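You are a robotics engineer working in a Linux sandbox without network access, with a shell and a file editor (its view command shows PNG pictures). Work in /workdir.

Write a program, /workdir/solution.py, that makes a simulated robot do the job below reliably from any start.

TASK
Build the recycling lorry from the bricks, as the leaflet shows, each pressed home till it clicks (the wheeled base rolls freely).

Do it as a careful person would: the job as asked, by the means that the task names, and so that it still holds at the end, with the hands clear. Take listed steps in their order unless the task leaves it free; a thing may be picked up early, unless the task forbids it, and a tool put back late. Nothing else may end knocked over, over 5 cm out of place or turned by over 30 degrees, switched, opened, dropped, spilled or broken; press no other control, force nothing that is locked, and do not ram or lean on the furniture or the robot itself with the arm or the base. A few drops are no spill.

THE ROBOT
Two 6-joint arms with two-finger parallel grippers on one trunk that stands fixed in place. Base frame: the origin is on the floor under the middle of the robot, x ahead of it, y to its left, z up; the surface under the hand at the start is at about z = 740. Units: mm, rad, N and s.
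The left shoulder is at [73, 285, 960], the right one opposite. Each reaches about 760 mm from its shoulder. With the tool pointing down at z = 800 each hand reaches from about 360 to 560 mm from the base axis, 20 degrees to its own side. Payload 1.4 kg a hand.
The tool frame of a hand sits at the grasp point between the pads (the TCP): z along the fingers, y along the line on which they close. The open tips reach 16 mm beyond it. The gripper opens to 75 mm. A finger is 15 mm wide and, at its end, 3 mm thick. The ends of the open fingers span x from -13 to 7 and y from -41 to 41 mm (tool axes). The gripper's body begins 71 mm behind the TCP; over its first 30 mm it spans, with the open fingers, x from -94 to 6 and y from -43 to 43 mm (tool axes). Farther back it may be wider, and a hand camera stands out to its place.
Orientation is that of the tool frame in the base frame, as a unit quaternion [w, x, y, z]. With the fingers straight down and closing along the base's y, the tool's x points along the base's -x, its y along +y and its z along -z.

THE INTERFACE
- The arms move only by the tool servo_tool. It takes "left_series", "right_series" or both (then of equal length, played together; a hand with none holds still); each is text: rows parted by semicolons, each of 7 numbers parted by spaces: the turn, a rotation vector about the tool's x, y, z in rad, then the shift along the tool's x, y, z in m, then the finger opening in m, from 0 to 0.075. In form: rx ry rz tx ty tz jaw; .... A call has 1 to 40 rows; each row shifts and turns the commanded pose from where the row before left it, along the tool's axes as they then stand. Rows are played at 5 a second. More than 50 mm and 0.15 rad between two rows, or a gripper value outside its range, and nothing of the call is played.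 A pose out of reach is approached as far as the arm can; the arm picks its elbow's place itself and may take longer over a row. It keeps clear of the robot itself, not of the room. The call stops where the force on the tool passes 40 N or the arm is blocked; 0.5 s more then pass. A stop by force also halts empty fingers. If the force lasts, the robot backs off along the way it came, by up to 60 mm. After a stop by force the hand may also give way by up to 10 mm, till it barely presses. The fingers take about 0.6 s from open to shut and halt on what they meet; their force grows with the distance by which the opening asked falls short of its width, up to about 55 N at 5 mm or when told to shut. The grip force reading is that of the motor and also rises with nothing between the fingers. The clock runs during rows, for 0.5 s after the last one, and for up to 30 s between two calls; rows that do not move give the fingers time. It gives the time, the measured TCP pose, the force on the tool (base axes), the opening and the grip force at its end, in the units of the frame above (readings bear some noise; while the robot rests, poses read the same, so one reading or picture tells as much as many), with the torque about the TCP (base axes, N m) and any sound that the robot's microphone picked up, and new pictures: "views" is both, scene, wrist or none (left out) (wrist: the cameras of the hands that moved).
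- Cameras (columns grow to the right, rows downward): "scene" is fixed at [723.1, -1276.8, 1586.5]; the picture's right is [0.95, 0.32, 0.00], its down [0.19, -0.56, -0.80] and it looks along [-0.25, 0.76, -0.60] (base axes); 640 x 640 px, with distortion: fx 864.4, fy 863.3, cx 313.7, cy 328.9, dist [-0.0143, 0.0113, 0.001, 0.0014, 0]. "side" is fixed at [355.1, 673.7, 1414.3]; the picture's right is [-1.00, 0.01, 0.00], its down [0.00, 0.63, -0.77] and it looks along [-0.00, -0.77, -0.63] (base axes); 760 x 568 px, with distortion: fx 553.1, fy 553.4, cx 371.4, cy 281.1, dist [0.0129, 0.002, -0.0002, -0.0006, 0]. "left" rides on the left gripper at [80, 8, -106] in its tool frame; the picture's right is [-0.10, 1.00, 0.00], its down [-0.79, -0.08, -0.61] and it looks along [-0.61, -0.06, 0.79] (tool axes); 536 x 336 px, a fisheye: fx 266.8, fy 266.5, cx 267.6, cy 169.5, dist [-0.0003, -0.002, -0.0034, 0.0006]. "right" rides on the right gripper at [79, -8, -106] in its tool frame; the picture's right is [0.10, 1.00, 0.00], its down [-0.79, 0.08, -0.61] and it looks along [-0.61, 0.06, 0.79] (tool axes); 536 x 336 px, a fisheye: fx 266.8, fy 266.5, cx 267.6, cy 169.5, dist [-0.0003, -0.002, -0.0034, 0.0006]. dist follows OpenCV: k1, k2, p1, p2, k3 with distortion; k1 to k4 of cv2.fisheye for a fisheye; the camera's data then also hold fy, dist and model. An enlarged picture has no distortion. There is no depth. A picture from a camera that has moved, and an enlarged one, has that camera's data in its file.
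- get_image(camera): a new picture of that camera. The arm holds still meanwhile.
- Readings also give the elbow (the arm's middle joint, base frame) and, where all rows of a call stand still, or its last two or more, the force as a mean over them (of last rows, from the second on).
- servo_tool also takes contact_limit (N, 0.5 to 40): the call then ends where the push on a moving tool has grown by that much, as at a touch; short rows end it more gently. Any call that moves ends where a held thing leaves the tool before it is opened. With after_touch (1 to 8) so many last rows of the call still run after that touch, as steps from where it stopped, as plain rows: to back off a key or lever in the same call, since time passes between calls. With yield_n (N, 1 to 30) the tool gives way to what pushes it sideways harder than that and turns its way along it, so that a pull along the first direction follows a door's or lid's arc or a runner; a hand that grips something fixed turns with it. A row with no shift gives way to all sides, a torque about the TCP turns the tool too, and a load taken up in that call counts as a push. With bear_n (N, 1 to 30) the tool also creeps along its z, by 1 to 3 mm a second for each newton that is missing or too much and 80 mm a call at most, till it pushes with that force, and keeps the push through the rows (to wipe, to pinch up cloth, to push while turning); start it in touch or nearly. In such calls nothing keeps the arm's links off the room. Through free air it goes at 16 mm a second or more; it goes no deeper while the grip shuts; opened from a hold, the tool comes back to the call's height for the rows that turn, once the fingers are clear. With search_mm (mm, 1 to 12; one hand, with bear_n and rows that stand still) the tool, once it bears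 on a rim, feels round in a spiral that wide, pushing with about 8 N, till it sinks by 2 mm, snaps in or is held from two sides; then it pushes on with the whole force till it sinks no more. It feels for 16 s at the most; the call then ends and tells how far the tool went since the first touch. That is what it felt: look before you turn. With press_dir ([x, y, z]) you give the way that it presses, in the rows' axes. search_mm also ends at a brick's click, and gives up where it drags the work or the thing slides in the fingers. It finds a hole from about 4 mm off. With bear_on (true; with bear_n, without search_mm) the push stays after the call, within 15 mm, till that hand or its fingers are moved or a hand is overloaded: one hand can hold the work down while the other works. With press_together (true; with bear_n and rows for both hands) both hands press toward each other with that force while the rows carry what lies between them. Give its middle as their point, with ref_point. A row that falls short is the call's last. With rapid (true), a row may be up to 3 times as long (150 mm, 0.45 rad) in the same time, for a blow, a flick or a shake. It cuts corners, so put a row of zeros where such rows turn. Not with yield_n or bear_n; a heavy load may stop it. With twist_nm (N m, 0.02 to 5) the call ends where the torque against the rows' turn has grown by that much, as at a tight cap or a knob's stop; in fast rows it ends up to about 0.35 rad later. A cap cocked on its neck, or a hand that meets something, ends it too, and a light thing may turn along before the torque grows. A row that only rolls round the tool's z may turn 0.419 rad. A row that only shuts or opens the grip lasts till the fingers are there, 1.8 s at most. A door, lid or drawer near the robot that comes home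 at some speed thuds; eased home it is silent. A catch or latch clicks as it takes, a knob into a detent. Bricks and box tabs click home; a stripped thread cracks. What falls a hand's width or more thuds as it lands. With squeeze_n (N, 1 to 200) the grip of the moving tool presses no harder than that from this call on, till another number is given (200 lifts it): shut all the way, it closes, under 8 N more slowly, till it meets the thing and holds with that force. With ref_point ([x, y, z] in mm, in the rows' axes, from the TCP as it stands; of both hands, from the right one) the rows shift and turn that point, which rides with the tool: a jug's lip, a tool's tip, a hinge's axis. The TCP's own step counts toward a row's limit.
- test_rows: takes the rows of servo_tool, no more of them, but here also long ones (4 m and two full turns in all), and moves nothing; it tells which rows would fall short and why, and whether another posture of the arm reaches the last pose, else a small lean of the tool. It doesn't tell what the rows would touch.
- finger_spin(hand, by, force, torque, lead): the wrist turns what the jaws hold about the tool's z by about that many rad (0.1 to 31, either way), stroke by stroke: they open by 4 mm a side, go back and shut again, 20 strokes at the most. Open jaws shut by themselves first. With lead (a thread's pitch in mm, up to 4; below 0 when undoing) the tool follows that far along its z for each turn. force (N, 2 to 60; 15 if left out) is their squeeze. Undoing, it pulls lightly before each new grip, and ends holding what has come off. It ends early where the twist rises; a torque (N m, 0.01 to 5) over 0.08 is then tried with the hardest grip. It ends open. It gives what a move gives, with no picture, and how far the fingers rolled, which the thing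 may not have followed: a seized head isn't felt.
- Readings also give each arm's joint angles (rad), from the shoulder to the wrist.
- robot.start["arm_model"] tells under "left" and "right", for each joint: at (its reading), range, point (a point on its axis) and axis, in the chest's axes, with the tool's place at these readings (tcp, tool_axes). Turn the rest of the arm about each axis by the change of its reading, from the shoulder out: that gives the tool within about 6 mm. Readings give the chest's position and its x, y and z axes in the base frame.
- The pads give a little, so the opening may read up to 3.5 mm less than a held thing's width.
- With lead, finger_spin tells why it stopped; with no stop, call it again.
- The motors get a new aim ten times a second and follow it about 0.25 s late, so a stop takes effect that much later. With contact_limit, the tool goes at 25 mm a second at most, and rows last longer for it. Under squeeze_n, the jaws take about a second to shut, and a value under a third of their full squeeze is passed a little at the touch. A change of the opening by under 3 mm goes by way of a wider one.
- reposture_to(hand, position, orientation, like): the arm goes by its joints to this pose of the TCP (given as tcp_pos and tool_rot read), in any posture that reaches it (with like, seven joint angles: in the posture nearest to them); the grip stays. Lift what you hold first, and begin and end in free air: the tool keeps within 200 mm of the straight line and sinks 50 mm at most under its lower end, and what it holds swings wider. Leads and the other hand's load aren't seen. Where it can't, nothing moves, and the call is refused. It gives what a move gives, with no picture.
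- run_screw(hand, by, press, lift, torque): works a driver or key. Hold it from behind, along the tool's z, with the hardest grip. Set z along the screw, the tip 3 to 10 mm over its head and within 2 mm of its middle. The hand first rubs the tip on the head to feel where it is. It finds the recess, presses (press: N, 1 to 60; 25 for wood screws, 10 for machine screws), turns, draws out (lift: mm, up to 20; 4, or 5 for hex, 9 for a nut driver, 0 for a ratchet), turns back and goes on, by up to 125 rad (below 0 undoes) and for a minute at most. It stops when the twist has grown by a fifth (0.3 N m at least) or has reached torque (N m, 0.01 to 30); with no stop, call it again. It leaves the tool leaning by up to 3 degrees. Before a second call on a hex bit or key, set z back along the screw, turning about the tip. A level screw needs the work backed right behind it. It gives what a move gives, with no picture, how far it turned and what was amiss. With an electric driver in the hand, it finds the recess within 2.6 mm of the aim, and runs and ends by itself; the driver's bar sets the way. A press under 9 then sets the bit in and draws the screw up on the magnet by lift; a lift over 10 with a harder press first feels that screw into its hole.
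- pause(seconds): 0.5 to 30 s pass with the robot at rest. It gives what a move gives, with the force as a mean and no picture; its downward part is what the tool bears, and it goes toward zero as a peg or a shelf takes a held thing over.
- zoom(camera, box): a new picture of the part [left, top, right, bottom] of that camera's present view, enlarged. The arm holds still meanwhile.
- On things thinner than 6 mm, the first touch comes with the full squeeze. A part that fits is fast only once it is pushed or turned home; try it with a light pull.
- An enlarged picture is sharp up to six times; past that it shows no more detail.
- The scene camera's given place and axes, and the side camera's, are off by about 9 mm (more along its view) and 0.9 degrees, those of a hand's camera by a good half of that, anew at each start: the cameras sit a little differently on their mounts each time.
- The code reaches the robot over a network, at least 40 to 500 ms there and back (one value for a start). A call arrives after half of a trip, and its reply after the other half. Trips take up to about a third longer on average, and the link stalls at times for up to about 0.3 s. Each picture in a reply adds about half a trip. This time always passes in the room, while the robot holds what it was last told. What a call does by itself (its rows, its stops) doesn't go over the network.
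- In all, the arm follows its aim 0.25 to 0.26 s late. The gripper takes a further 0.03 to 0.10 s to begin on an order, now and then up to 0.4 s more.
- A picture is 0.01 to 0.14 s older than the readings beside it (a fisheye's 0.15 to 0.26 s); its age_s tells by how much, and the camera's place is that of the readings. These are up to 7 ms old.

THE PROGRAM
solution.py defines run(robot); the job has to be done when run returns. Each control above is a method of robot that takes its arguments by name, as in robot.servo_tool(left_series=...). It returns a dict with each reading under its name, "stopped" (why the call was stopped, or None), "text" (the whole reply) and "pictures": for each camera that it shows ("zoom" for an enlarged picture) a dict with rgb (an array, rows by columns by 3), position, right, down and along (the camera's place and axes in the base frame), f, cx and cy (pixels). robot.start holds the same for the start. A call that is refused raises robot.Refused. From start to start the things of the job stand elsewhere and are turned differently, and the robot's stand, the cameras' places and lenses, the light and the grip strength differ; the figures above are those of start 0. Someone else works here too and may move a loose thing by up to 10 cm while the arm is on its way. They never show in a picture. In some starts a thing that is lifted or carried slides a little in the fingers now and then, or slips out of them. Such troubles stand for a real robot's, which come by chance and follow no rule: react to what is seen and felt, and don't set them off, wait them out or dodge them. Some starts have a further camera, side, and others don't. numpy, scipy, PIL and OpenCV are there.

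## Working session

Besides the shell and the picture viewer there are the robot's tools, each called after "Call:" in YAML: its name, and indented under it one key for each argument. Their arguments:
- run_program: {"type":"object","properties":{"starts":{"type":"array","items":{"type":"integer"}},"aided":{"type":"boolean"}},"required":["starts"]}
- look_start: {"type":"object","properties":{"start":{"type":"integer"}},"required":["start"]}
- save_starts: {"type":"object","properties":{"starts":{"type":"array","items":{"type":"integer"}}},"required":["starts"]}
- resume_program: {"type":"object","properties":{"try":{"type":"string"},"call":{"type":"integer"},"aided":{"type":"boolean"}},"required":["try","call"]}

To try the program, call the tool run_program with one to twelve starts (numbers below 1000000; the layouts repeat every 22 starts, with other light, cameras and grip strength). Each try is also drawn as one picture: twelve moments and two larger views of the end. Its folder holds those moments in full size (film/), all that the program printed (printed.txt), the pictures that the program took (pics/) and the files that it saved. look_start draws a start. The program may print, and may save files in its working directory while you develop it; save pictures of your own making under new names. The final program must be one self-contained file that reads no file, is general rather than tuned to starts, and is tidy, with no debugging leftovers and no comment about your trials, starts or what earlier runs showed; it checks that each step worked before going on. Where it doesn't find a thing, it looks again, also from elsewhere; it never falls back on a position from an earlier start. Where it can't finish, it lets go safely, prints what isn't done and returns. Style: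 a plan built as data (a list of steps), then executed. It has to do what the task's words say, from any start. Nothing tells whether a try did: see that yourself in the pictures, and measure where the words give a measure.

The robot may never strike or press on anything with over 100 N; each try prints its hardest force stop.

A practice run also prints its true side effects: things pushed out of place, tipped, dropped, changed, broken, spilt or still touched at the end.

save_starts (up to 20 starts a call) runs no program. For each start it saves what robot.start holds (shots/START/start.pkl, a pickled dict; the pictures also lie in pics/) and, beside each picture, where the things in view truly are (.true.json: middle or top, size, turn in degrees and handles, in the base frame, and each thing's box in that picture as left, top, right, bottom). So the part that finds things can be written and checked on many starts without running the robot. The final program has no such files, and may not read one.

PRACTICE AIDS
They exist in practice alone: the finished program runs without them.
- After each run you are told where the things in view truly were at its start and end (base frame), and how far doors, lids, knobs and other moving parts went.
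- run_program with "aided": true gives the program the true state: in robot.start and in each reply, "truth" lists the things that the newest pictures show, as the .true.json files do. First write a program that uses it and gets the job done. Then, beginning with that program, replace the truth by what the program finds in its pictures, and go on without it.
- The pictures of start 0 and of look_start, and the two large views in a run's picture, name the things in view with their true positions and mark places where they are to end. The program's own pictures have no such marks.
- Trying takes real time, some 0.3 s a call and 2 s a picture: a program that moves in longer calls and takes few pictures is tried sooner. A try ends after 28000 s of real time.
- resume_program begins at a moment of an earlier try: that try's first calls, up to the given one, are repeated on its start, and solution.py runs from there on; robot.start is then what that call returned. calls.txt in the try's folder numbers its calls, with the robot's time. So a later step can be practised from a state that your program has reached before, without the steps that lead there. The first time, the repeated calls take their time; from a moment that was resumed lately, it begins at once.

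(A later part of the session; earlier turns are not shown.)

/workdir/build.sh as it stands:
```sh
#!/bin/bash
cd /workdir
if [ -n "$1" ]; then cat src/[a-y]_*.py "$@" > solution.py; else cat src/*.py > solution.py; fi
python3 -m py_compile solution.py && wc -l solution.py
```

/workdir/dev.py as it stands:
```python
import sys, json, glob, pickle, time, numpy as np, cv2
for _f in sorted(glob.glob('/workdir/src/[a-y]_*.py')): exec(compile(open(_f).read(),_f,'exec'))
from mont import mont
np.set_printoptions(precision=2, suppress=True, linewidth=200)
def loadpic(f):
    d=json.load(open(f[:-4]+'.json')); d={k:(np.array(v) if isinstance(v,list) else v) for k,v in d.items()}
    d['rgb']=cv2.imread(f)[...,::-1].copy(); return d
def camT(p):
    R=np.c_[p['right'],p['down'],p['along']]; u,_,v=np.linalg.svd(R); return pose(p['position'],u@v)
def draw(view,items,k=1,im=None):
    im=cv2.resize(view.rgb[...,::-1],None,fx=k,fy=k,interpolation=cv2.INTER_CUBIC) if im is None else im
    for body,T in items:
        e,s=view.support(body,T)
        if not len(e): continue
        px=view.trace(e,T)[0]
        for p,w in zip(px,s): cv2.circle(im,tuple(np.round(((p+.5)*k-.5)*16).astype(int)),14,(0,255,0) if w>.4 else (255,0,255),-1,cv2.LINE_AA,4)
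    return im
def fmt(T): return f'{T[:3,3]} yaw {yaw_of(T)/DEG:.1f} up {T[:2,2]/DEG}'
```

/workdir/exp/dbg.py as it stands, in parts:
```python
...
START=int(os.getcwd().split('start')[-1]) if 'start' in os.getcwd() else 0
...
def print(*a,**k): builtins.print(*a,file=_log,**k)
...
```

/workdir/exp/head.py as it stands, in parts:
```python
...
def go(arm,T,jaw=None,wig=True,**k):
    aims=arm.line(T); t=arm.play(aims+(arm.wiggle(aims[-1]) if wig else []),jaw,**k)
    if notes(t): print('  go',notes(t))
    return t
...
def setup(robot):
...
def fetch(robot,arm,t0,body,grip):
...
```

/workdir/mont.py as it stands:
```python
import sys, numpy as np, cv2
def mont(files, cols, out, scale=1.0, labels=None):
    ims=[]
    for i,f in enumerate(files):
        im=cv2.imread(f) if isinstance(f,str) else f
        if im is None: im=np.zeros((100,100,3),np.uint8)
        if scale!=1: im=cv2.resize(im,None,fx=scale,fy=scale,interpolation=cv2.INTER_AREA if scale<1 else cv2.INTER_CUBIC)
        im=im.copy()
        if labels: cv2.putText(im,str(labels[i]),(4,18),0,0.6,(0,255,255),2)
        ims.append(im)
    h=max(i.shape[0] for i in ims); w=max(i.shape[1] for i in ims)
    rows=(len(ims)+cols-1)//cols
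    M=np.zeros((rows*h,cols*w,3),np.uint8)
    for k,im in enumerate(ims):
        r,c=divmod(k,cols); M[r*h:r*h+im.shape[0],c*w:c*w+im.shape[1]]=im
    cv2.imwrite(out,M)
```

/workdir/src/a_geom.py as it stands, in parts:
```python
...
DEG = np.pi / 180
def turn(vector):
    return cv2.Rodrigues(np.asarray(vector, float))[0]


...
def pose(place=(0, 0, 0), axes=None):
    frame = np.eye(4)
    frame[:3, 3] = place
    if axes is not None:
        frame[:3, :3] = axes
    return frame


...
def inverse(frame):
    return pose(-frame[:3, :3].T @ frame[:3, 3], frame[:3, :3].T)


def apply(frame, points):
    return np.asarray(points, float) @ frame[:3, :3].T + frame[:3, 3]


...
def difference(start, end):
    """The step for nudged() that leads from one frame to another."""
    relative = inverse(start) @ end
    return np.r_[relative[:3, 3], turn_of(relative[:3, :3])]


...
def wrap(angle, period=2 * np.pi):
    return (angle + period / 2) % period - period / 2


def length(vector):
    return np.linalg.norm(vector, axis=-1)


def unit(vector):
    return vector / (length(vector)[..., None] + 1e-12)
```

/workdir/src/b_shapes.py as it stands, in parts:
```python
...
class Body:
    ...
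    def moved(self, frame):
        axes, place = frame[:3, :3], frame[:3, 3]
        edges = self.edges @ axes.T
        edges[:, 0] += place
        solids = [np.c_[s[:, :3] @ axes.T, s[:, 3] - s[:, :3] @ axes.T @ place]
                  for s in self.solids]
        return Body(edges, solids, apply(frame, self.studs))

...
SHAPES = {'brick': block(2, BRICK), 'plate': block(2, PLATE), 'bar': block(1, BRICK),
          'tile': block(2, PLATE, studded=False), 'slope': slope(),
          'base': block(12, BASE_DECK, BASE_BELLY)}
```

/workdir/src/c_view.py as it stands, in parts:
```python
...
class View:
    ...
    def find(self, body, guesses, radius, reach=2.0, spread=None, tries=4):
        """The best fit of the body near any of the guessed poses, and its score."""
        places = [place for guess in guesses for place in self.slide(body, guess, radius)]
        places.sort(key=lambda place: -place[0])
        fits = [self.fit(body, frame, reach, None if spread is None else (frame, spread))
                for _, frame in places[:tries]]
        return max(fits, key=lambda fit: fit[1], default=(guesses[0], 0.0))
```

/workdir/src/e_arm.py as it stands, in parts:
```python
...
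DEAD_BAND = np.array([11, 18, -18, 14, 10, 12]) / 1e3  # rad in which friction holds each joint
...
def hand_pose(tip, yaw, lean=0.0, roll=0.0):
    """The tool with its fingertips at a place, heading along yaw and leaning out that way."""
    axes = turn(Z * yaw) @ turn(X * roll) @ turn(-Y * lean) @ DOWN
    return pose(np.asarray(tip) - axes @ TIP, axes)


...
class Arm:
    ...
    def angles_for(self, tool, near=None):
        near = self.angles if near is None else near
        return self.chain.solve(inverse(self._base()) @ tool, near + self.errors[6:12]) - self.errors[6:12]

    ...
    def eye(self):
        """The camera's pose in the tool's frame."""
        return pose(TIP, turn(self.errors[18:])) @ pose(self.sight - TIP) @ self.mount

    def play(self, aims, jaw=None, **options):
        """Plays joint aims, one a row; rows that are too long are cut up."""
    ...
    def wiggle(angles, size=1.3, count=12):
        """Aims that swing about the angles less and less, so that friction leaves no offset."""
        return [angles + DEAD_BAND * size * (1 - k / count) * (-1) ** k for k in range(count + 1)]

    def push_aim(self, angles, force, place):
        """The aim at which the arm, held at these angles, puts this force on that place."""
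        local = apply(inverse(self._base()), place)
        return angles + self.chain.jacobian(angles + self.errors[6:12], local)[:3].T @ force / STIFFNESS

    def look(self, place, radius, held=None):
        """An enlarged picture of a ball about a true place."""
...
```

```bash
cd /workdir; grep -v '^\[\]' runs/016_start4/log.txt | grep -v "^  File\|^    " | cut -c1-150; echo; tail -12 runs/016_start21/log.txt | cut -c1-200 | grep -v "^    "
```

```text
tips [-3.06 -0.43 -1.55] [-0.    0.01  0.  ]
locate base 0.79 [ 443.6  -199.14  747.31] yaw -85.1 up [-0.85  0.46]
===== yellow two-by-three brick 64
locate far 0.87 [ 429.3  -381.41  747.85] yaw -39.0 up [-0.9  1.2]
locate near 0.83 [ 429.01 -381.48  747.68] yaw -39.1 up [-0.89  1.23]
held 0.69 [0.7 0.1 2.2] [ 0.1 -0.1 -0. ]
M high [-1.89  3.2  41.89] [ 0.3  0.3 -0.2] base [ 0.2 -1.9 -1.8] F [ 1. -1.  1.] 0.78 0.86
M h14 [-1.07  0.67 11.51] [0.5 0.3 0.3] base [ 0.7 -0.7  1.3] F [-0. -1.  1.] 0.8 0.83
M hover [-0.72 -0.62  7.79] [-0.3 -0.1  0.2] base [ 0.4 -0.1  0.1] F [-0. -2.  0.] 0.8 0.82
M touch [-0.25 -0.04  3.79] [-0.1 -0.2  0.2] base [ 0.1 -0.1 -0.7] F [-0.  1.  3.] 0.8 0.82
M F6 [-0.28 -0.03  3.54] [-0.1 -0.1  0.2] base [-0.4 -0.5 -1.3] F [-0. -0.  7.] 0.79 0.81
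M F10 [-0.25 -0.03  3.42] [-0.  -0.1  0.1] base [-0.1 -0.8 -1.7] F [ 0.  1. 10.] 0.8 0.82
M F14 [-0.25 -0.    3.2 ] [ 0.  -0.1  0.2] base [-0.4 -1.3 -1.9] F [ 0.  2. 14.] 0.79 0.82
M F18 [-0.23 -0.03  2.87] [ 0.  -0.3  0.1] base [-0.6 -1.8 -2.6] F [ 0.  1. 16.] 0.8 0.84
['heard: click']
M F22 [-0.23 -0.02  0.4 ] [ 0.1 -0.2  0.2] base [-0.5 -2.6 -3.1] F [ 0. -2. 20.] 0.8 0.82
locate after 0.87 [ 440.71 -201.03  748.21] yaw -85.1 up [-0.45  0.65]
===== red two-by-three brick 16
locate far 0.85 [ 290.3  -152.37  748.79] yaw 27.8 up [-1.25 -0.5 ]
locate near 0.82 [ 289.62 -152.68  748.7 ] yaw 27.8 up [-1.33 -0.4 ]
held 0.71 [0.5 0.1 2.1] [-0.1  0.1 -0.1]
M high [-3.58  1.17 42.06] [0.3 0.4 0.3] base [-0.3  1.7 -1.5] F [-1. -2.  2.] 0.73 0.79
M h14 [ 0.81  0.06 11.13] [-0.6 -0.  -0.4] base [-1.6 -0.5  1.4] F [-0.  2.  0.] 0.7 0.79
M hover [-0.91  0.94  8.65] [-0.2  0.1 -0.2] base [ 0.3 -0.2 -0.5] F [-0.  1. -1.] 0.71 0.81
M touch [-0.89  0.96  4.95] [ 0.2  0.1 -0. ] base [ 0.6 -0.5 -0.6] F [ 0. -4.  4.] 0.72 0.8
M sweep-4 [-0.65 -0.77  4.4 ] [-0.   0.1  0.3] base [-0.3 -3.4 -0.9] F [0. 4. 5.] 0.7 0.79
M sweep-7 [-0.43 -1.59  4.68] [-0.3  0.2  1.8] base [-0.5 -7.9 -1. ] F [-1.  6.  5.] 0.7 0.46
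M sweep4 [-0.49 16.12  5.52] [ 3.   0.5 -1.2] base [-0.2 -0.4 -0.6] F [ 0. -3.  2.] 0.71 0.77
M sweep7 [-2.39 49.76 15.96] [12.9  1.7 -2.1] base [ 0.4  4.2 -0.8] F [ 0. -5.  0.] 0.79 0.2
Traceback (most recent call last):
AssertionError


Traceback (most recent call last):
  File "solution.py", line 584, in run
  File "solution.py", line 625, in run
  File "solution.py", line 606, in setup
AssertionError
```

```bash
cd /workdir && grep -v '^\[\]' runs/016_start26/log.txt | grep -v "^  File\|^    \|locate\|hover" | cut -c1-260 | head -36
```

```text
tips [ 8.98 -0.94 -0.24] [-0.04  0.45  0.03]
===== yellow two-by-three brick 64
held 0.71 [-1.3  0.1  1.8] [ 0.   0.6 -0.1]
M high [ 2.27  3.25 42.15] [ 0.9  0.6 -0.5] base [ 0.4 -2.3 -2.6] F [1. 0. 2.] 0.64 0.82
M h14 [-0.02  0.91 11.76] [0.4 0.6 0.7] base [ 0.2 -0.7  1.1] F [ 0. -1. -0.] 0.66 0.82
M touch [ 0.25 -1.    5.23] [-0.2 -0.4 -0. ] base [ 0.2 -0.  -0.9] F [1. 0. 4.] 0.67 0.81
['the right tool went since the first touch: [-0.1, 0.4, -0.5]']
M searched [ 0.94 -0.79  4.77] [ 0.9  1.  -0.3] base [-1.5 -0.1 -1.5] F [ 0. -1. 10.] 0.71 0.83
M touch [ 1.47 -1.02  5.16] [-0.3 -0.2 -0. ] base [-1.5 -0.4 -0.7] F [ 1. -2.  5.] 0.68 0.82
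['the right tool went since the first touch: [-0.2, 0.8, -0.4]']
M searched [ 1.6  -0.86  4.86] [ 1.1  0.9 -0.5] base [-2.6  0.1 -1.3] F [ 0. -1. 10.] 0.7 0.81
M touch [ 0.98 -0.04  5.17] [-0.  -0.1 -0.2] base [-0.6 -0.4 -0.6] F [ 0. -3.  5.] 0.68 0.81
['the right tool went since the first touch: [0.5, -2.8, -0.3]']
M searched [1.25 0.34 4.79] [0.6 0.8 0.7] base [ 4.1  0.2 -1.5] F [ 0. -1. 10.] 0.68 0.82
M touch [-2.53 -1.23  4.97] [-0.  -0.4  0. ] base [ 0.9 -0.2 -0.4] F [-1. -3.  2.] 0.69 0.8
['the right tool went since the first touch: [0.0, 2.5, 0.1]']
M searched [-2.22 -0.44  4.89] [ 2.4 -0.2  0.3] base [-1.7  0.1 -1.4] F [ 0. -0. 10.] 0.68 0.8
M touch [ 2.75 -1.21  5.13] [-0.3 -0.1 -0.3] base [-1.6 -0.7 -0.5] F [ 1. -4.  5.] 0.68 0.82
['the right tool went since the first touch: [-0.1, 0.6, -0.2]']
M searched [ 3.13 -0.82  5.05] [1.6 0.6 0. ] base [-2.5 -0.4 -1.3] F [ 0. -1. 10.] 0.7 0.83
M touch [ 0.98 -0.61  5.18] [-0.3 -0.3  0.1] base [-0.4 -0.3 -0.4] F [ 0. -0.  4.] 0.67 0.82
['the right tool went since the first touch: [0.5, -3.6, -0.6]']
M searched [ 1.05 -0.27  4.75] [0.5 1.  0.7] base [ 4.5  0.5 -1.6] F [ 0. -1. 10.] 0.7 0.82
M touch [-3.38 -0.4   4.88] [-0.1 -0.3 -0.1] base [ 0.8 -0.4 -0.4] F [-1. -0.  3.] 0.68 0.8
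['the right tool went since the first touch: [0.0, 2.0, 0.2]']
M searched [-3.06  0.14  4.92] [ 1.8 -0.3 -0.3] base [-2.4 -0.6 -1.1] F [ 0. -1. 10.] 0.68 0.79
M touch [2.38 1.22 5.21] [-0.1 -0.1 -0.4] base [-1.2 -0.9 -0.6] F [ 0. -4.  4.] 0.66 0.82
['the right tool went since the first touch: [0.0, 1.1, -0.2]']
M searched [2.23 1.57 5.02] [1.3 0.8 0.2] base [-1.9 -0.3 -1.3] F [ 0. -0. 10.] 0.66 0.82
M touch [-1.02 -0.75  5.18] [-0.6 -0.3  0.1] base [-0.4 -0.1 -0.5] F [ 1. -2.  5.] 0.67 0.79
['the right tool went since the first touch: [-1.4, 0.3, -4.4]', 'heard: click', 'stopped in row 2 (right hand): it sank and bears again, or is held from two sides; the commanded pose is now the measured one']
M searched [-0.81  0.11  0.65] [0.5 0.6 0.1] base [-1.5 -2.3  0.1] F [ 0. -2. 12.] 0.68 0.82
===== red two-by-three brick 16
held 0.73 [ 0.3  0.  -0.1] [-0.3  1.  -0.1]
M high [-1.55 -1.24 49.57] [ 0.6  0.5 -0. ] base [ 0.4 -0.2 -6.6] F [-0.  0.  1.] 0.71 0.81
M h14 [ 1.57  1.07 12.49] [ 0.1 -0.4 -0.1] base [-1.6 -1.4  2.3] F [ 0. -0.  0.] 0.65 0.79
```

```bash
cd /workdir
cat > exp/e11.py <<'E'
@guarded
def run(robot):
    L,arm,base=setup(robot); lorry=SHAPES['base']; brick=SHAPES['brick']
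    cand=[t for t in robot.start['truth'] if 'two-by-three brick' in t['name'] and t['centre'][0]>280 and np.hypot(t['centre'][0]-60,t['centre'][1]+300)<440 and t.get('tilt',0)<5]
    rng=np.random.default_rng(START); grip=hand_pose([0,0,5],0,12*DEG)
    held=fetch(robot,arm,cand[0],brick,grip); seat=pose([32,0,32])
    go(arm,base@seat@pose(Z*60)@inverse(held),wig=False); go(arm,base@seat@pose(Z*35)@inverse(held),wig=False)
    def measure(name,search=3,keep=True):
        nonlocal held,base
        v=arm.look(apply(base@seat,[-8,0,10]),55); T,s=v.find(brick,[inverse(arm.eye)@held],2,1.0,tries=1); held=arm.eye@T
        v.screens.append((brick.moved(T),1.0)); B,s2=v.find(lorry,[inverse(v.camera)@base@pose(Z*z) for z in (0,-4,4)],search,tries=2)
        d=difference(B@seat,T)
        if keep: base=v.camera@B
        assert s>.4 and s2>.4; return d
    measure('high',7); go(arm,base@seat@pose(Z*14)@inverse(held)); measure('h14',5); out={}
    for rep in range(9):
      for var in range(7):
        go(arm,base@seat@pose([4,0,13])@inverse(held)); h=measure('hover',5); off=np.r_[rng.uniform(-.7,.7,2)+[4,0],0]
        Q=lambda z: arm.angles_for(base@seat@pose(off+Z*z)@inverse(held)); P=(base@seat)[:3,3]; q=Q(4.5); push=lambda F: arm.push_aim(q,-Z*F,P)
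        sg=lambda k,a: DEAD_BAND*a*(-1)**k; side=np.abs(DEAD_BAND)*[1,0,0,0,1,1]
        if var==0: aims=arm.wiggle(Q(9))+[q,q,push(3),push(4)]
        if var==1: aims=arm.wiggle(Q(20))+[Q(15),Q(10),q,push(4)]
        if var==2: aims=[Q(20)-side*2]*3+[Q(15)-side,Q(10),q+side*.6,push(4)+side*.6]
        if var==3: aims=[Q(10-.45*k)+sg(k,1.3*(1-k/14)) for k in range(13)]+[push(2),push(4)]
        if var==4: aims=[Q(10-.5*k)+sg(k,max(1.3-.15*k,.6)) for k in range(14)]+[push(2)+sg(0,.5),push(3)+sg(1,.3),push(4)]
        if var==5: aims=[Q(9-.2*k)+sg(k,1.3*(1-k/14)) for k in range(15)]+[push(4)]
        if var==6: aims=[Q(10-.14*k)+sg(k,1.5*(1-k/27)) for k in range(28)]+[push(4)]
        arm.play(aims); d=measure('touch',5,False); d[:3]-=off; out.setdefault(var,[]).append(d); print(var,d[:3].round(2),(d[3:]/DEG).round(1),arm.force.round(0))
    for var,d in out.items(): d=np.array(d); d[:,3:]/=DEG; builtins.print(var,'mean',d.mean(0).round(1),'sd',d.std(0,ddof=1).round(2))
E
./build.sh exp/dbg.py exp/head.py exp/e11.py
```

```text
651 solution.py
```

Call:
run_program:
  starts: [4,22]
  aided: true

```text
start 4: the program ran to its end; ended at 537 s after 279 calls; force stops 0; side effects: lorry is still touched; picture: runs/017_start4/film.png
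truly, at the start (base frame, mm): dark grey wheeled base middle [441.0, -200.0, 767.0], turned 94.0 degrees; blue two-by-three brick middle [249.0, -247.0, 760.0], turned -162.0 degrees; yellow two-by-three brick middle [428.0, -378.0, 761.0], turned 50.0 degrees; red two-by-three brick middle [288.0, -157.0, 761.0], turned 117.0 degrees; green two-by-three brick middle [498.0, 223.0, 761.0], turned -126.0 degrees; black two-by-three brick middle [493.0, 303.0, 752.0], turned -178.0 degrees; white two-by-three brick middle [284.0, 292.0, 752.0], turned 126.0 degrees; blue two-by-three brick middle [474.0, 23.0, 761.0], turned 118.0 degrees; yellow two-by-three brick middle [332.0, 121.0, 761.0], turned 32.0 degrees; red two-by-three brick middle [220.0, 86.0, 756.0], turned -90.0 degrees; green two-by-three brick middle [518.0, -41.0, 761.0], turned -173.0 degrees; orange two-by-three sloped brick middle [216.0, -64.0, 756.0], turned 77.0 degrees; light blue two-by-three brick middle [305.0, -1.0, 761.0], turned -161.0 degrees; grey two-by-three building tile middle [254.0, -465.0, 752.0], turned 44.0 degrees; grey two-by-three building tile middle [216.0, -574.0, 743.0], turned 39.0 degrees; grey two-by-three building tile middle [295.0, -591.0, 743.0], turned 28.0 degrees
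truly, at the end (base frame, mm): dark grey wheeled base middle [441.0, -200.0, 767.0], turned 94.0 degrees; blue two-by-three brick middle [249.0, -247.0, 760.0], turned -162.0 degrees; yellow two-by-three brick middle [444.0, -241.0, 797.0], turned 4.0 degrees; red two-by-three brick middle [288.0, -157.0, 761.0], turned 117.0 degrees; green two-by-three brick middle [498.0, 223.0, 761.0], turned -125.0 degrees; black two-by-three brick middle [493.0, 303.0, 752.0], turned -178.0 degrees; white two-by-three brick middle [284.0, 292.0, 752.0], turned 126.0 degrees; blue two-by-three brick middle [474.0, 23.0, 761.0], turned 118.0 degrees; yellow two-by-three brick middle [332.0, 121.0, 761.0], turned 32.0 degrees; red two-by-three brick middle [220.0, 86.0, 756.0], turned -90.0 degrees; green two-by-three brick middle [518.0, -41.0, 761.0], turned -173.0 degrees; orange two-by-three sloped brick middle [216.0, -64.0, 756.0], turned 77.0 degrees; light blue two-by-three brick middle [305.0, -1.0, 761.0], turned -161.0 degrees; grey two-by-three building tile middle [254.0, -465.0, 752.0], turned 44.0 degrees; grey two-by-three building tile middle [216.0, -574.0, 743.0], turned 39.0 degrees; grey two-by-three building tile middle [295.0, -591.0, 743.0], turned 28.0 degrees
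0 mean [ 2.1  0.5  4.6 -0.3 -0.2 -0.1] sd [1.48 0.82 0.08 0.22 0.08 0.19]
1 mean [ 1.8  0.8  4.7 -0.1 -0.2  0.2] sd [1.55 0.71 0.05 0.17 0.08 0.28]
2 mean [ 3.5  0.7  4.6 -0.2 -0.3  0. ] sd [1.66 0.9  0.06 0.25 0.04 0.22]
3 mean [ 2.5  0.8  4.7 -0.  -0.2  0. ] sd [1.42 0.64 0.06 0.2  0.08 0.21]
4 mean [ 2.1  1.5  4.7  0.1 -0.2  0. ] sd [1.68 1.12 0.13 0.24 0.08 0.18]
5 mean [ 2.9  0.3  4.6 -0.1 -0.2  0.1] sd [1.57 0.61 0.04 0.17 0.09 0.12]
6 mean [ 2.8  0.5  4.6 -0.2 -0.3 -0. ] sd [1.69 0.47 0.02 0.1  0.05 0.14]

start 22: the program ran to its end; ended at 607 s after 279 calls; force stops 0; side effects: lorry is still touched; picture: runs/017_start22/film.png
truly, at the start (base frame, mm): dark grey wheeled base middle [448.0, -276.0, 767.0], turned -108.0 degrees; blue two-by-three brick middle [333.0, 296.0, 752.0], turned 35.0 degrees; yellow two-by-three brick middle [294.0, -305.0, 761.0], turned -124.0 degrees; red two-by-three brick middle [349.0, -89.0, 761.0], turned 79.0 degrees; green two-by-three brick middle [356.0, 92.0, 761.0], turned -116.0 degrees; black two-by-three brick middle [289.0, 175.0, 761.0], turned 54.0 degrees; white two-by-three brick middle [508.0, -99.0, 761.0], turned 15.0 degrees; blue two-by-three brick middle [513.0, 25.0, 761.0], turned 54.0 degrees; yellow two-by-three brick middle [297.0, 21.0, 761.0], turned -91.0 degrees; red two-by-three brick middle [406.0, 23.0, 761.0], turned 96.0 degrees; green two-by-three brick middle [465.0, 102.0, 761.0], turned -166.0 degrees; orange two-by-three sloped brick middle [293.0, -656.0, 752.0], turned 120.0 degrees; light blue two-by-three brick middle [250.0, -151.0, 760.0], turned -80.0 degrees; grey two-by-three building tile middle [382.0, -663.0, 743.0], turned -58.0 degrees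; grey two-by-three building tile middle [406.0, -485.0, 752.0], turned 87.0 degrees; grey two-by-three building tile middle [220.0, -564.0, 748.0], turned 108.0 degrees
truly, at the end (base frame, mm): dark grey wheeled base middle [425.0, -294.0, 767.0], turned -102.0 degrees; blue two-by-three brick middle [333.0, 296.0, 752.0], turned 35.0 degrees; yellow two-by-three brick middle [429.0, -266.0, 797.0], turned -11.0 degrees; red two-by-three brick middle [349.0, -89.0, 761.0], turned 79.0 degrees; green two-by-three brick middle [356.0, 92.0, 761.0], turned -116.0 degrees; black two-by-three brick middle [289.0, 175.0, 761.0], turned 54.0 degrees; white two-by-three brick middle [508.0, -99.0, 761.0], turned 15.0 degrees; blue two-by-three brick middle [513.0, 25.0, 761.0], turned 54.0 degrees; yellow two-by-three brick middle [297.0, 21.0, 761.0], turned -91.0 degrees; red two-by-three brick middle [406.0, 23.0, 761.0], turned 96.0 degrees; green two-by-three brick middle [465.0, 102.0, 761.0], turned -166.0 degrees; orange two-by-three sloped brick middle [293.0, -656.0, 752.0], turned 120.0 degrees; light blue two-by-three brick middle [250.0, -151.0, 760.0], turned -80.0 degrees; grey two-by-three building tile middle [382.0, -663.0, 743.0], turned -58.0 degrees; grey two-by-three building tile middle [406.0, -485.0, 752.0], turned 87.0 degrees; grey two-by-three building tile middle [220.0, -564.0, 748.0], turned 108.0 degrees
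0 mean [-3.1  0.8  4.6  0.2 -0.2  0.1] sd [2.17 0.69 0.13 0.21 0.15 0.24]
1 mean [-3.7  0.7  4.6  0.2 -0.1  0.1] sd [2.19 1.01 0.17 0.2  0.15 0.26]
2 mean [-4.2  1.   4.6  0.2 -0.2  0.1] sd [1.81 1.03 0.3  0.21 0.14 0.27]
3 mean [-3.3  0.3  4.4  0.1 -0.2  0.2] sd [2.33 0.82 0.33 0.18 0.13 0.33]
4 mean [-3.2 -0.1  4.4 -0.1 -0.3  0.2] sd [2.26 0.86 0.24 0.16 0.15 0.32]
5 mean [-3.8  1.3  4.5  0.2 -0.2  0.2] sd [2.46 0.85 0.35 0.12 0.15 0.27]
6 mean [-4.3  1.6  4.6  0.2 -0.1  0.1] sd [2.34 0.74 0.41 0.13 0.1  0.3 ]
```

```bash
cd /workdir; for s in 4 22; do grep -E '^[0-6] \[' runs/017_start$s/log.txt | sed 's/\[/ /g;s/\]/ /g' | awk '{printf "%s(%5.1f,%4.1f,%3.1f) ", ($1==0?"\n":""),$2,$3,$4}'; echo; done
```

```text
(  0.7,-0.7,4.6) ( -0.5, 0.3,4.6) (  1.8,-0.3,4.6) (  0.4,-0.4,4.7) ( -0.2, 0.1,4.6) (  0.5,-0.5,4.6) (  0.3, 0.2,4.6) 
( -0.1,-0.7,4.8) ( -0.2, 1.0,4.7) (  1.4, 0.4,4.6) (  0.5, 0.9,4.7) (  0.6, 0.9,4.6) (  0.9, 0.7,4.7) (  0.5,-0.5,4.6) 
(  1.4, 0.3,4.6) (  0.8, 0.1,4.7) (  1.7,-0.7,4.6) (  1.9, 0.3,4.7) (  1.1, 1.8,4.8) (  1.9, 0.2,4.6) (  2.1, 0.5,4.6) 
(  2.8, 1.8,4.8) (  1.0,-0.1,4.7) (  3.2, 0.3,4.7) (  1.8, 1.7,4.8) (  0.9, 2.1,4.7) (  2.0, 0.5,4.7) (  1.8, 0.8,4.6) 
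(  1.0, 0.6,4.6) (  2.4, 0.6,4.7) (  3.6, 0.8,4.7) (  3.5, 1.2,4.7) (  2.4, 1.6,4.7) (  3.1, 0.3,4.7) (  3.2, 0.4,4.6) 
(  2.5, 0.4,4.7) (  2.9, 2.2,4.8) (  4.4, 1.2,4.7) (  3.0, 0.7,4.6) (  2.0, 3.4,5.0) (  4.1, 1.2,4.6) (  3.6, 0.7,4.7) 
(  2.9, 1.0,4.6) (  2.8, 0.7,4.7) (  4.7, 1.8,4.6) (  2.9, 0.8,4.7) (  3.8, 0.4,4.7) (  4.2, 0.8,4.7) (  4.2, 0.4,4.6) 
(  4.1, 1.3,4.6) (  3.4, 1.0,4.7) (  6.2, 0.9,4.7) (  4.1, 0.4,4.6) (  4.3, 0.5,4.7) (  4.7,-0.7,4.6) (  5.0, 1.2,4.6) 
(  4.0, 0.4,4.5) (  3.5, 1.3,4.7) (  4.9, 2.1,4.7) (  4.0, 1.5,4.6) (  4.3, 2.8,4.9) (  4.3, 0.4,4.6) (  4.2, 0.6,4.6) 

( -0.5, 0.2,4.4) (  0.4,-1.3,4.4) ( -2.1, 1.6,4.5) (  0.6,-1.1,4.5) (  0.8,-1.3,4.5) (  0.2, 0.8,4.6) ( -0.2, 1.4,4.6) 
( -0.6, 1.3,4.6) ( -1.5, 0.3,4.4) ( -1.1, 1.5,4.8) ( -0.2, 0.8,4.4) ( -0.3, 1.9,4.5) ( -1.9, 2.4,4.8) ( -2.2, 2.6,4.8) 
( -0.6, 1.4,4.8) ( -2.3, 0.5,4.3) ( -2.5, 0.4,4.7) ( -2.4, 0.3,4.6) ( -2.1,-0.2,4.4) ( -1.7, 1.5,4.6) ( -2.8, 1.8,4.7) 
( -3.8, 1.0,4.7) ( -4.2, 0.1,4.6) ( -4.2,-0.1,3.8) ( -3.2, 0.4,4.5) ( -3.5, 0.0,4.5) ( -4.2, 1.0,4.7) ( -4.9, 1.6,4.8) 
( -2.2, 0.5,4.6) ( -4.4, 1.4,4.7) ( -5.7,-0.4,4.6) ( -5.0, 0.2,4.7) ( -4.8,-0.6,4.5) ( -4.5, 0.2,3.8) ( -4.0, 0.0,3.5) 
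( -4.1, 0.2,4.6) ( -4.5, 1.4,4.8) ( -5.3, 1.0,4.7) ( -4.5,-0.7,3.9) ( -3.8,-0.3,3.8) ( -3.2, 1.0,4.7) ( -4.5, 1.1,5.0) 
( -4.5,-0.4,4.3) ( -5.4, 1.7,4.7) ( -5.2, 0.3,4.6) ( -3.5, 0.2,3.8) ( -4.3,-0.6,4.4) ( -4.4, 0.4,4.0) ( -5.3, 2.2,4.7) 
( -5.0, 1.4,4.6) ( -5.2, 0.5,4.5) ( -5.3, 2.5,4.6) ( -4.2, 1.1,4.5) ( -5.4,-0.0,4.4) ( -6.9, 2.7,4.7) ( -7.0, 1.8,4.6) 
( -6.4, 1.5,4.5) ( -6.6, 1.9,4.7) ( -6.1, 2.3,4.6) ( -6.9, 1.5,4.6) ( -5.8,-0.1,4.5) ( -7.5, 1.8,4.6) ( -7.7, 1.9,4.5) 
```

```bash
cd /workdir
python3 - <<'E'
import pickle,numpy as np
np.set_printoptions(precision=4,suppress=True,linewidth=200)
for s in (0,5):
    d=pickle.load(open(f'/workdir/shots/{s}/start.pkl','rb'))
    for h in ('left','right')[s==5:]:
        m=d['arm_model'][h]
        for k,v in m.items(): print(h,k,np.array(v).tolist())
    print(d['chest position'],d['chest axes'],list(d.keys()))
import collections
print([ (pickle.load(open(f'/workdir/shots/{s}/start.pkl','rb'))['chest position']) for s in range(0,22,3)])
E
```

```text
left at [0.87424, 0.50754, 0.0, 1.16623, 1.46084, 1.56067, 0.86708]
left range [[-2.58309, 3.01942], [-1.53589, 2.05949], [0.0, 0.0], [0.03491, 3.05433], [-1.53589, 1.53589], [0.03491, 3.10669], [-2.05949, 2.05949]]
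left point [[60.0, 300.0, -40.9], [72.8, 284.6, 0.0], [72.8, 284.6, 0.0], [155.1, 186.2, 230.7], [315.5, -5.4, 265.2], [341.2, -36.1, 191.5], [315.7, -6.2, 155.9]]
left axis [[0.0, 0.0, -1.0], [0.767, 0.6416, 0.0], [0.0, 0.0, 0.0], [0.767, 0.6416, 0.0], [0.767, 0.6416, 0.0], [0.6416, -0.767, 0.007], [0.0033, 0.0118, 0.9999]]
left slides [False, False, False, False, False, False, False]
left tcp [271.3, -7.5, 25.1]
left tool_axes [[-1.0, 0.0072, 0.0032], [0.0071, 0.9999, -0.0118], [-0.0033, -0.0118, -0.9999]]
right at [0.05184, -0.04608, 0.0, 1.65998, 1.52088, 1.56294, 0.04957]
right range [[-2.58309, 3.01942], [-1.53589, 2.05949], [0.0, 0.0], [0.03491, 3.05433], [-1.53589, 1.53589], [0.03491, 3.10669], [-2.05949, 2.05949]]
right point [[60.0, -300.0, -40.9], [80.0, -298.9, 0.0], [80.0, -298.9, 0.0], [67.8, -299.6, 263.7], [314.9, -286.8, 313.1], [354.8, -284.7, 239.4], [315.6, -286.5, 203.8]]
right axis [[0.0, 0.0, 1.0], [-0.0518, 0.9987, 0.0], [0.0, 0.0, 0.0], [-0.0518, 0.9987, 0.0], [-0.0518, 0.9987, 0.0], [-0.9986, -0.0518, -0.0068], [0.0064, 0.0083, -0.9999]]
right slides [False, False, False, False, False, False, False]
right tcp [272.4, -285.5, 72.5]
right tool_axes [[-1.0, -0.0023, -0.0064], [-0.0023, 1.0, 0.0083], [0.0064, 0.0083, -0.9999]]
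[0.1, -0.2, 960.1] [[1.0, 0.0004, 0.0], [-0.0004, 1.0, 0.0], [0.0, 0.0, 1.0]] ['stopped', 'text', 'clock', 'left_tcp_pos', 'left_tool_rot', 'left_contact_force', 'left_torque', 'left_opening', 'left_finger_force', 'left_joint angles', 'left_elbow', 'right_tcp_pos', 'right_tool_rot', 'right_contact_force', 'right_torque', 'right_opening', 'right_finger_force', 'right_joint angles', 'right_elbow', 'chest position', 'chest axes', 'pictures', 'arm_model']
right at [0.51854, 0.23091, 0.0, 1.55666, 1.35385, 1.56207, 0.51505]
right range [[-2.58309, 3.01942], [-1.53589, 2.05949], [0.0, 0.0], [0.03491, 3.05433], [-1.53589, 1.53589], [0.03491, 3.10669], [-2.05949, 2.05949]]
right point [[60.0, -300.0, -40.9], [77.4, -290.1, 0.0], [77.4, -290.1, 0.0], [129.8, -260.1, 257.0], [348.8, -135.2, 262.9], [383.2, -115.6, 188.9], [348.7, -134.9, 153.6]]
right axis [[0.0, 0.0, 1.0], [-0.4956, 0.8686, 0.0], [0.0, 0.0, 0.0], [-0.4956, 0.8686, 0.0], [-0.4956, 0.8686, 0.0], [-0.8686, -0.4956, -0.0002], [-0.0041, 0.0077, -1.0]]
right slides [False, False, False, False, False, False, False]
right tcp [304.2, -134.0, 22.8]
right tool_axes [[-1.0, -0.0034, 0.0041], [-0.0034, 1.0, 0.0077], [-0.0041, 0.0077, -1.0]]
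[-0.0, -0.1, 960.0] [[1.0, 0.0004, 0.0], [-0.0004, 1.0, 0.0], [0.0, 0.0, 1.0]] ['stopped', 'text', 'clock', 'left_tcp_pos', 'left_tool_rot', 'left_contact_force', 'left_torque', 'left_opening', 'left_finger_force', 'left_joint angles', 'left_elbow', 'right_tcp_pos', 'right_tool_rot', 'right_contact_force', 'right_torque', 'right_opening', 'right_finger_force', 'right_joint angles', 'right_elbow', 'chest position', 'chest axes', 'pictures', 'arm_model']
[[0.1, -0.2, 960.1], [-0.1, -0.1, 960.0], [0.1, -0.1, 960.2], [0.0, -0.0, 960.0], [-0.1, -0.0, 960.0], [-0.2, 0.1, 959.9], [-0.1, 0.1, 959.9], [-0.1, 0.3, 960.0]]
```

```bash
cd /workdir && mkdir -p old && cp -r src old/src_v0 && cat > src/d_chain.py <<'E'


# ------------------------------------------------------------------ an arm's joints

JOINTS = [0, 1, 3, 4, 5, 6]  # the entries of the readings that belong to real joints


class Chain:
    """The kinematics of one arm: a swivel, three joints in one upright plane, and a wrist."""

    def __init__(self, model, chest):
        self.rest = np.array(model['at'])[JOINTS]
        self.limits = np.array(model['range'])[JOINTS]
        points = np.array(model['point'])[JOINTS] + chest
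        swivel, pitch, _, _, side, roll = unit(np.array(model['axis'])[JOINTS])
        side = unit(side - pitch * (side @ pitch))
        roll = unit(roll - side * (roll @ side))
        points[4:] = points[5] + roll * ((points[4] - points[5]) @ roll)
        self.foot, self.outward = points[0], np.cross(pitch, Z)
        self.points = points - np.outer((points - self.foot) @ pitch, pitch)
        self.axes = np.array([swivel, pitch, pitch, pitch, side, roll])
        axes = Rotation.from_matrix(np.array(model['tool_axes']).T).as_matrix()
        self.tool = pose(np.array(model['tcp']) + chest, axes)

    def links(self, angles):
        """The tool's pose, and a point and the direction of each joint's axis."""
        frame, points, axes = np.eye(4), [], []
        for change, point, axis in zip(angles - self.rest, self.points, self.axes):
            points.append(apply(frame, point))
            axes.append(frame[:3, :3] @ axis)
            spin = turn(axis * change)
            frame = frame @ pose(point - spin @ point, spin)
        return frame @ self.tool, np.array(points), np.array(axes)

    def jacobian(self, angles, place):
        """How a place that rides with the tool shifts and turns with each joint."""
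        _, points, axes = self.links(angles)
        return np.r_[np.cross(axes, place - points).T, axes.T]

    def solve(self, tools):
        """The joint angles for one pose or many, and the room (rad) left to the nearest limit."""
        moves = np.reshape(tools, (-1, 4, 4)) @ inverse(self.tool)
        wrist = moves[:, :3, :3] @ self.points[5] + moves[:, :3, 3] - self.foot
        swivel = np.angle((wrist[:, 0] + 1j * wrist[:, 1]) / complex(*self.outward[:2]))
        spin = Rotation.from_rotvec(np.outer(-swivel, Z)) * Rotation.from_matrix(moves[:, :3, :3])
        pitch, side, roll = spin.as_davenport(self.axes[3:], 'intrinsic').T
        joints = (self.points - self.foot) @ (self.outward + 1j * Z)
        upper, fore, drop = np.diff(joints[1:5])
        span = length(wrist[:, :2]) + 1j * wrist[:, 2] - drop * np.exp(-1j * pitch) - joints[1]
        cosine = (abs(span) ** 2 - abs(upper) ** 2 - abs(fore) ** 2) / (2 * abs(upper * fore))
        bend = np.arccos(np.clip(cosine, -1, 1))
        elbow = bend + np.angle(fore / upper)
        shoulder = np.angle((upper + fore * np.exp(-1j * elbow)) / span)
        angles = self.rest + np.c_[swivel * self.axes[0, 2], shoulder, elbow,
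                                   pitch - shoulder - elbow, side, roll]
        angles = wrap(angles - self.limits.mean(axis=1)) + self.limits.mean(axis=1)
        room = np.minimum(angles - self.limits[:, 0], self.limits[:, 1] - angles).min(axis=1)
        room = np.minimum(room, np.minimum(0.5 * (bend - 0.25), 0.97 - cosine + 0.5 * bend))
        return (angles, room) if np.ndim(tools) == 3 else (angles[0], room[0])
E
cat > t10.py <<'E'
from dev import *
rng=np.random.default_rng(0)
for s in (0,5):
  d=pickle.load(open(f'/workdir/shots/{s}/start.pkl','rb'))
  for h in ('left','right'):
    ch=Chain(d['arm_model'][h],np.array(d['chest position']))
    qs=ch.rest+rng.uniform(-.8,.8,(200,6)); T=np.array([ch.links(q)[0] for q in qs]); t=time.time(); a,r=ch.solve(T)
    print(h,np.abs(a-qs).max(0)*1000,time.time()-t,(r>0).mean())
log=pickle.load(open('runs/007_start4/log.pkl','rb'))
model,out=pickle.load(open('err4.pkl','rb')); ch=Chain(model['right'],np.array(out[0]['r']['chest position'])); E=[]
for o in out:
    if o['h']!='right': continue
    r=o['r']; q=r['right_tool_rot']; T=pose(r['right_tcp_pos'],Rotation.from_quat([q[1],q[2],q[3],q[0]]).as_matrix())
    E.append(ch.solve(T)[0]-np.array(r['right_joint angles'])[JOINTS])
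print(np.mean(E,0)*1000,np.std(E,0)*1000)
E
python3 t10.py
```

```text
left [0. 0. 0. 0. 0. 0.] 0.002257108688354492 0.47
right [3141.59  854.89  189.52 4849.97 1551.09 3141.59] 0.0019478797912597656 0.51
left [3141.59  307.29   71.55 2823.15  786.11 3141.59] 0.0016362667083740234 0.585
right [3141.59  286.61   74.64 4616.27  226.07 3141.59] 0.0024542808532714844 0.575
[ 0.14 -0.53 -0.05  0.64  0.1  -0.24] [0.76 0.88 1.28 1.34 0.93 0.99]
```

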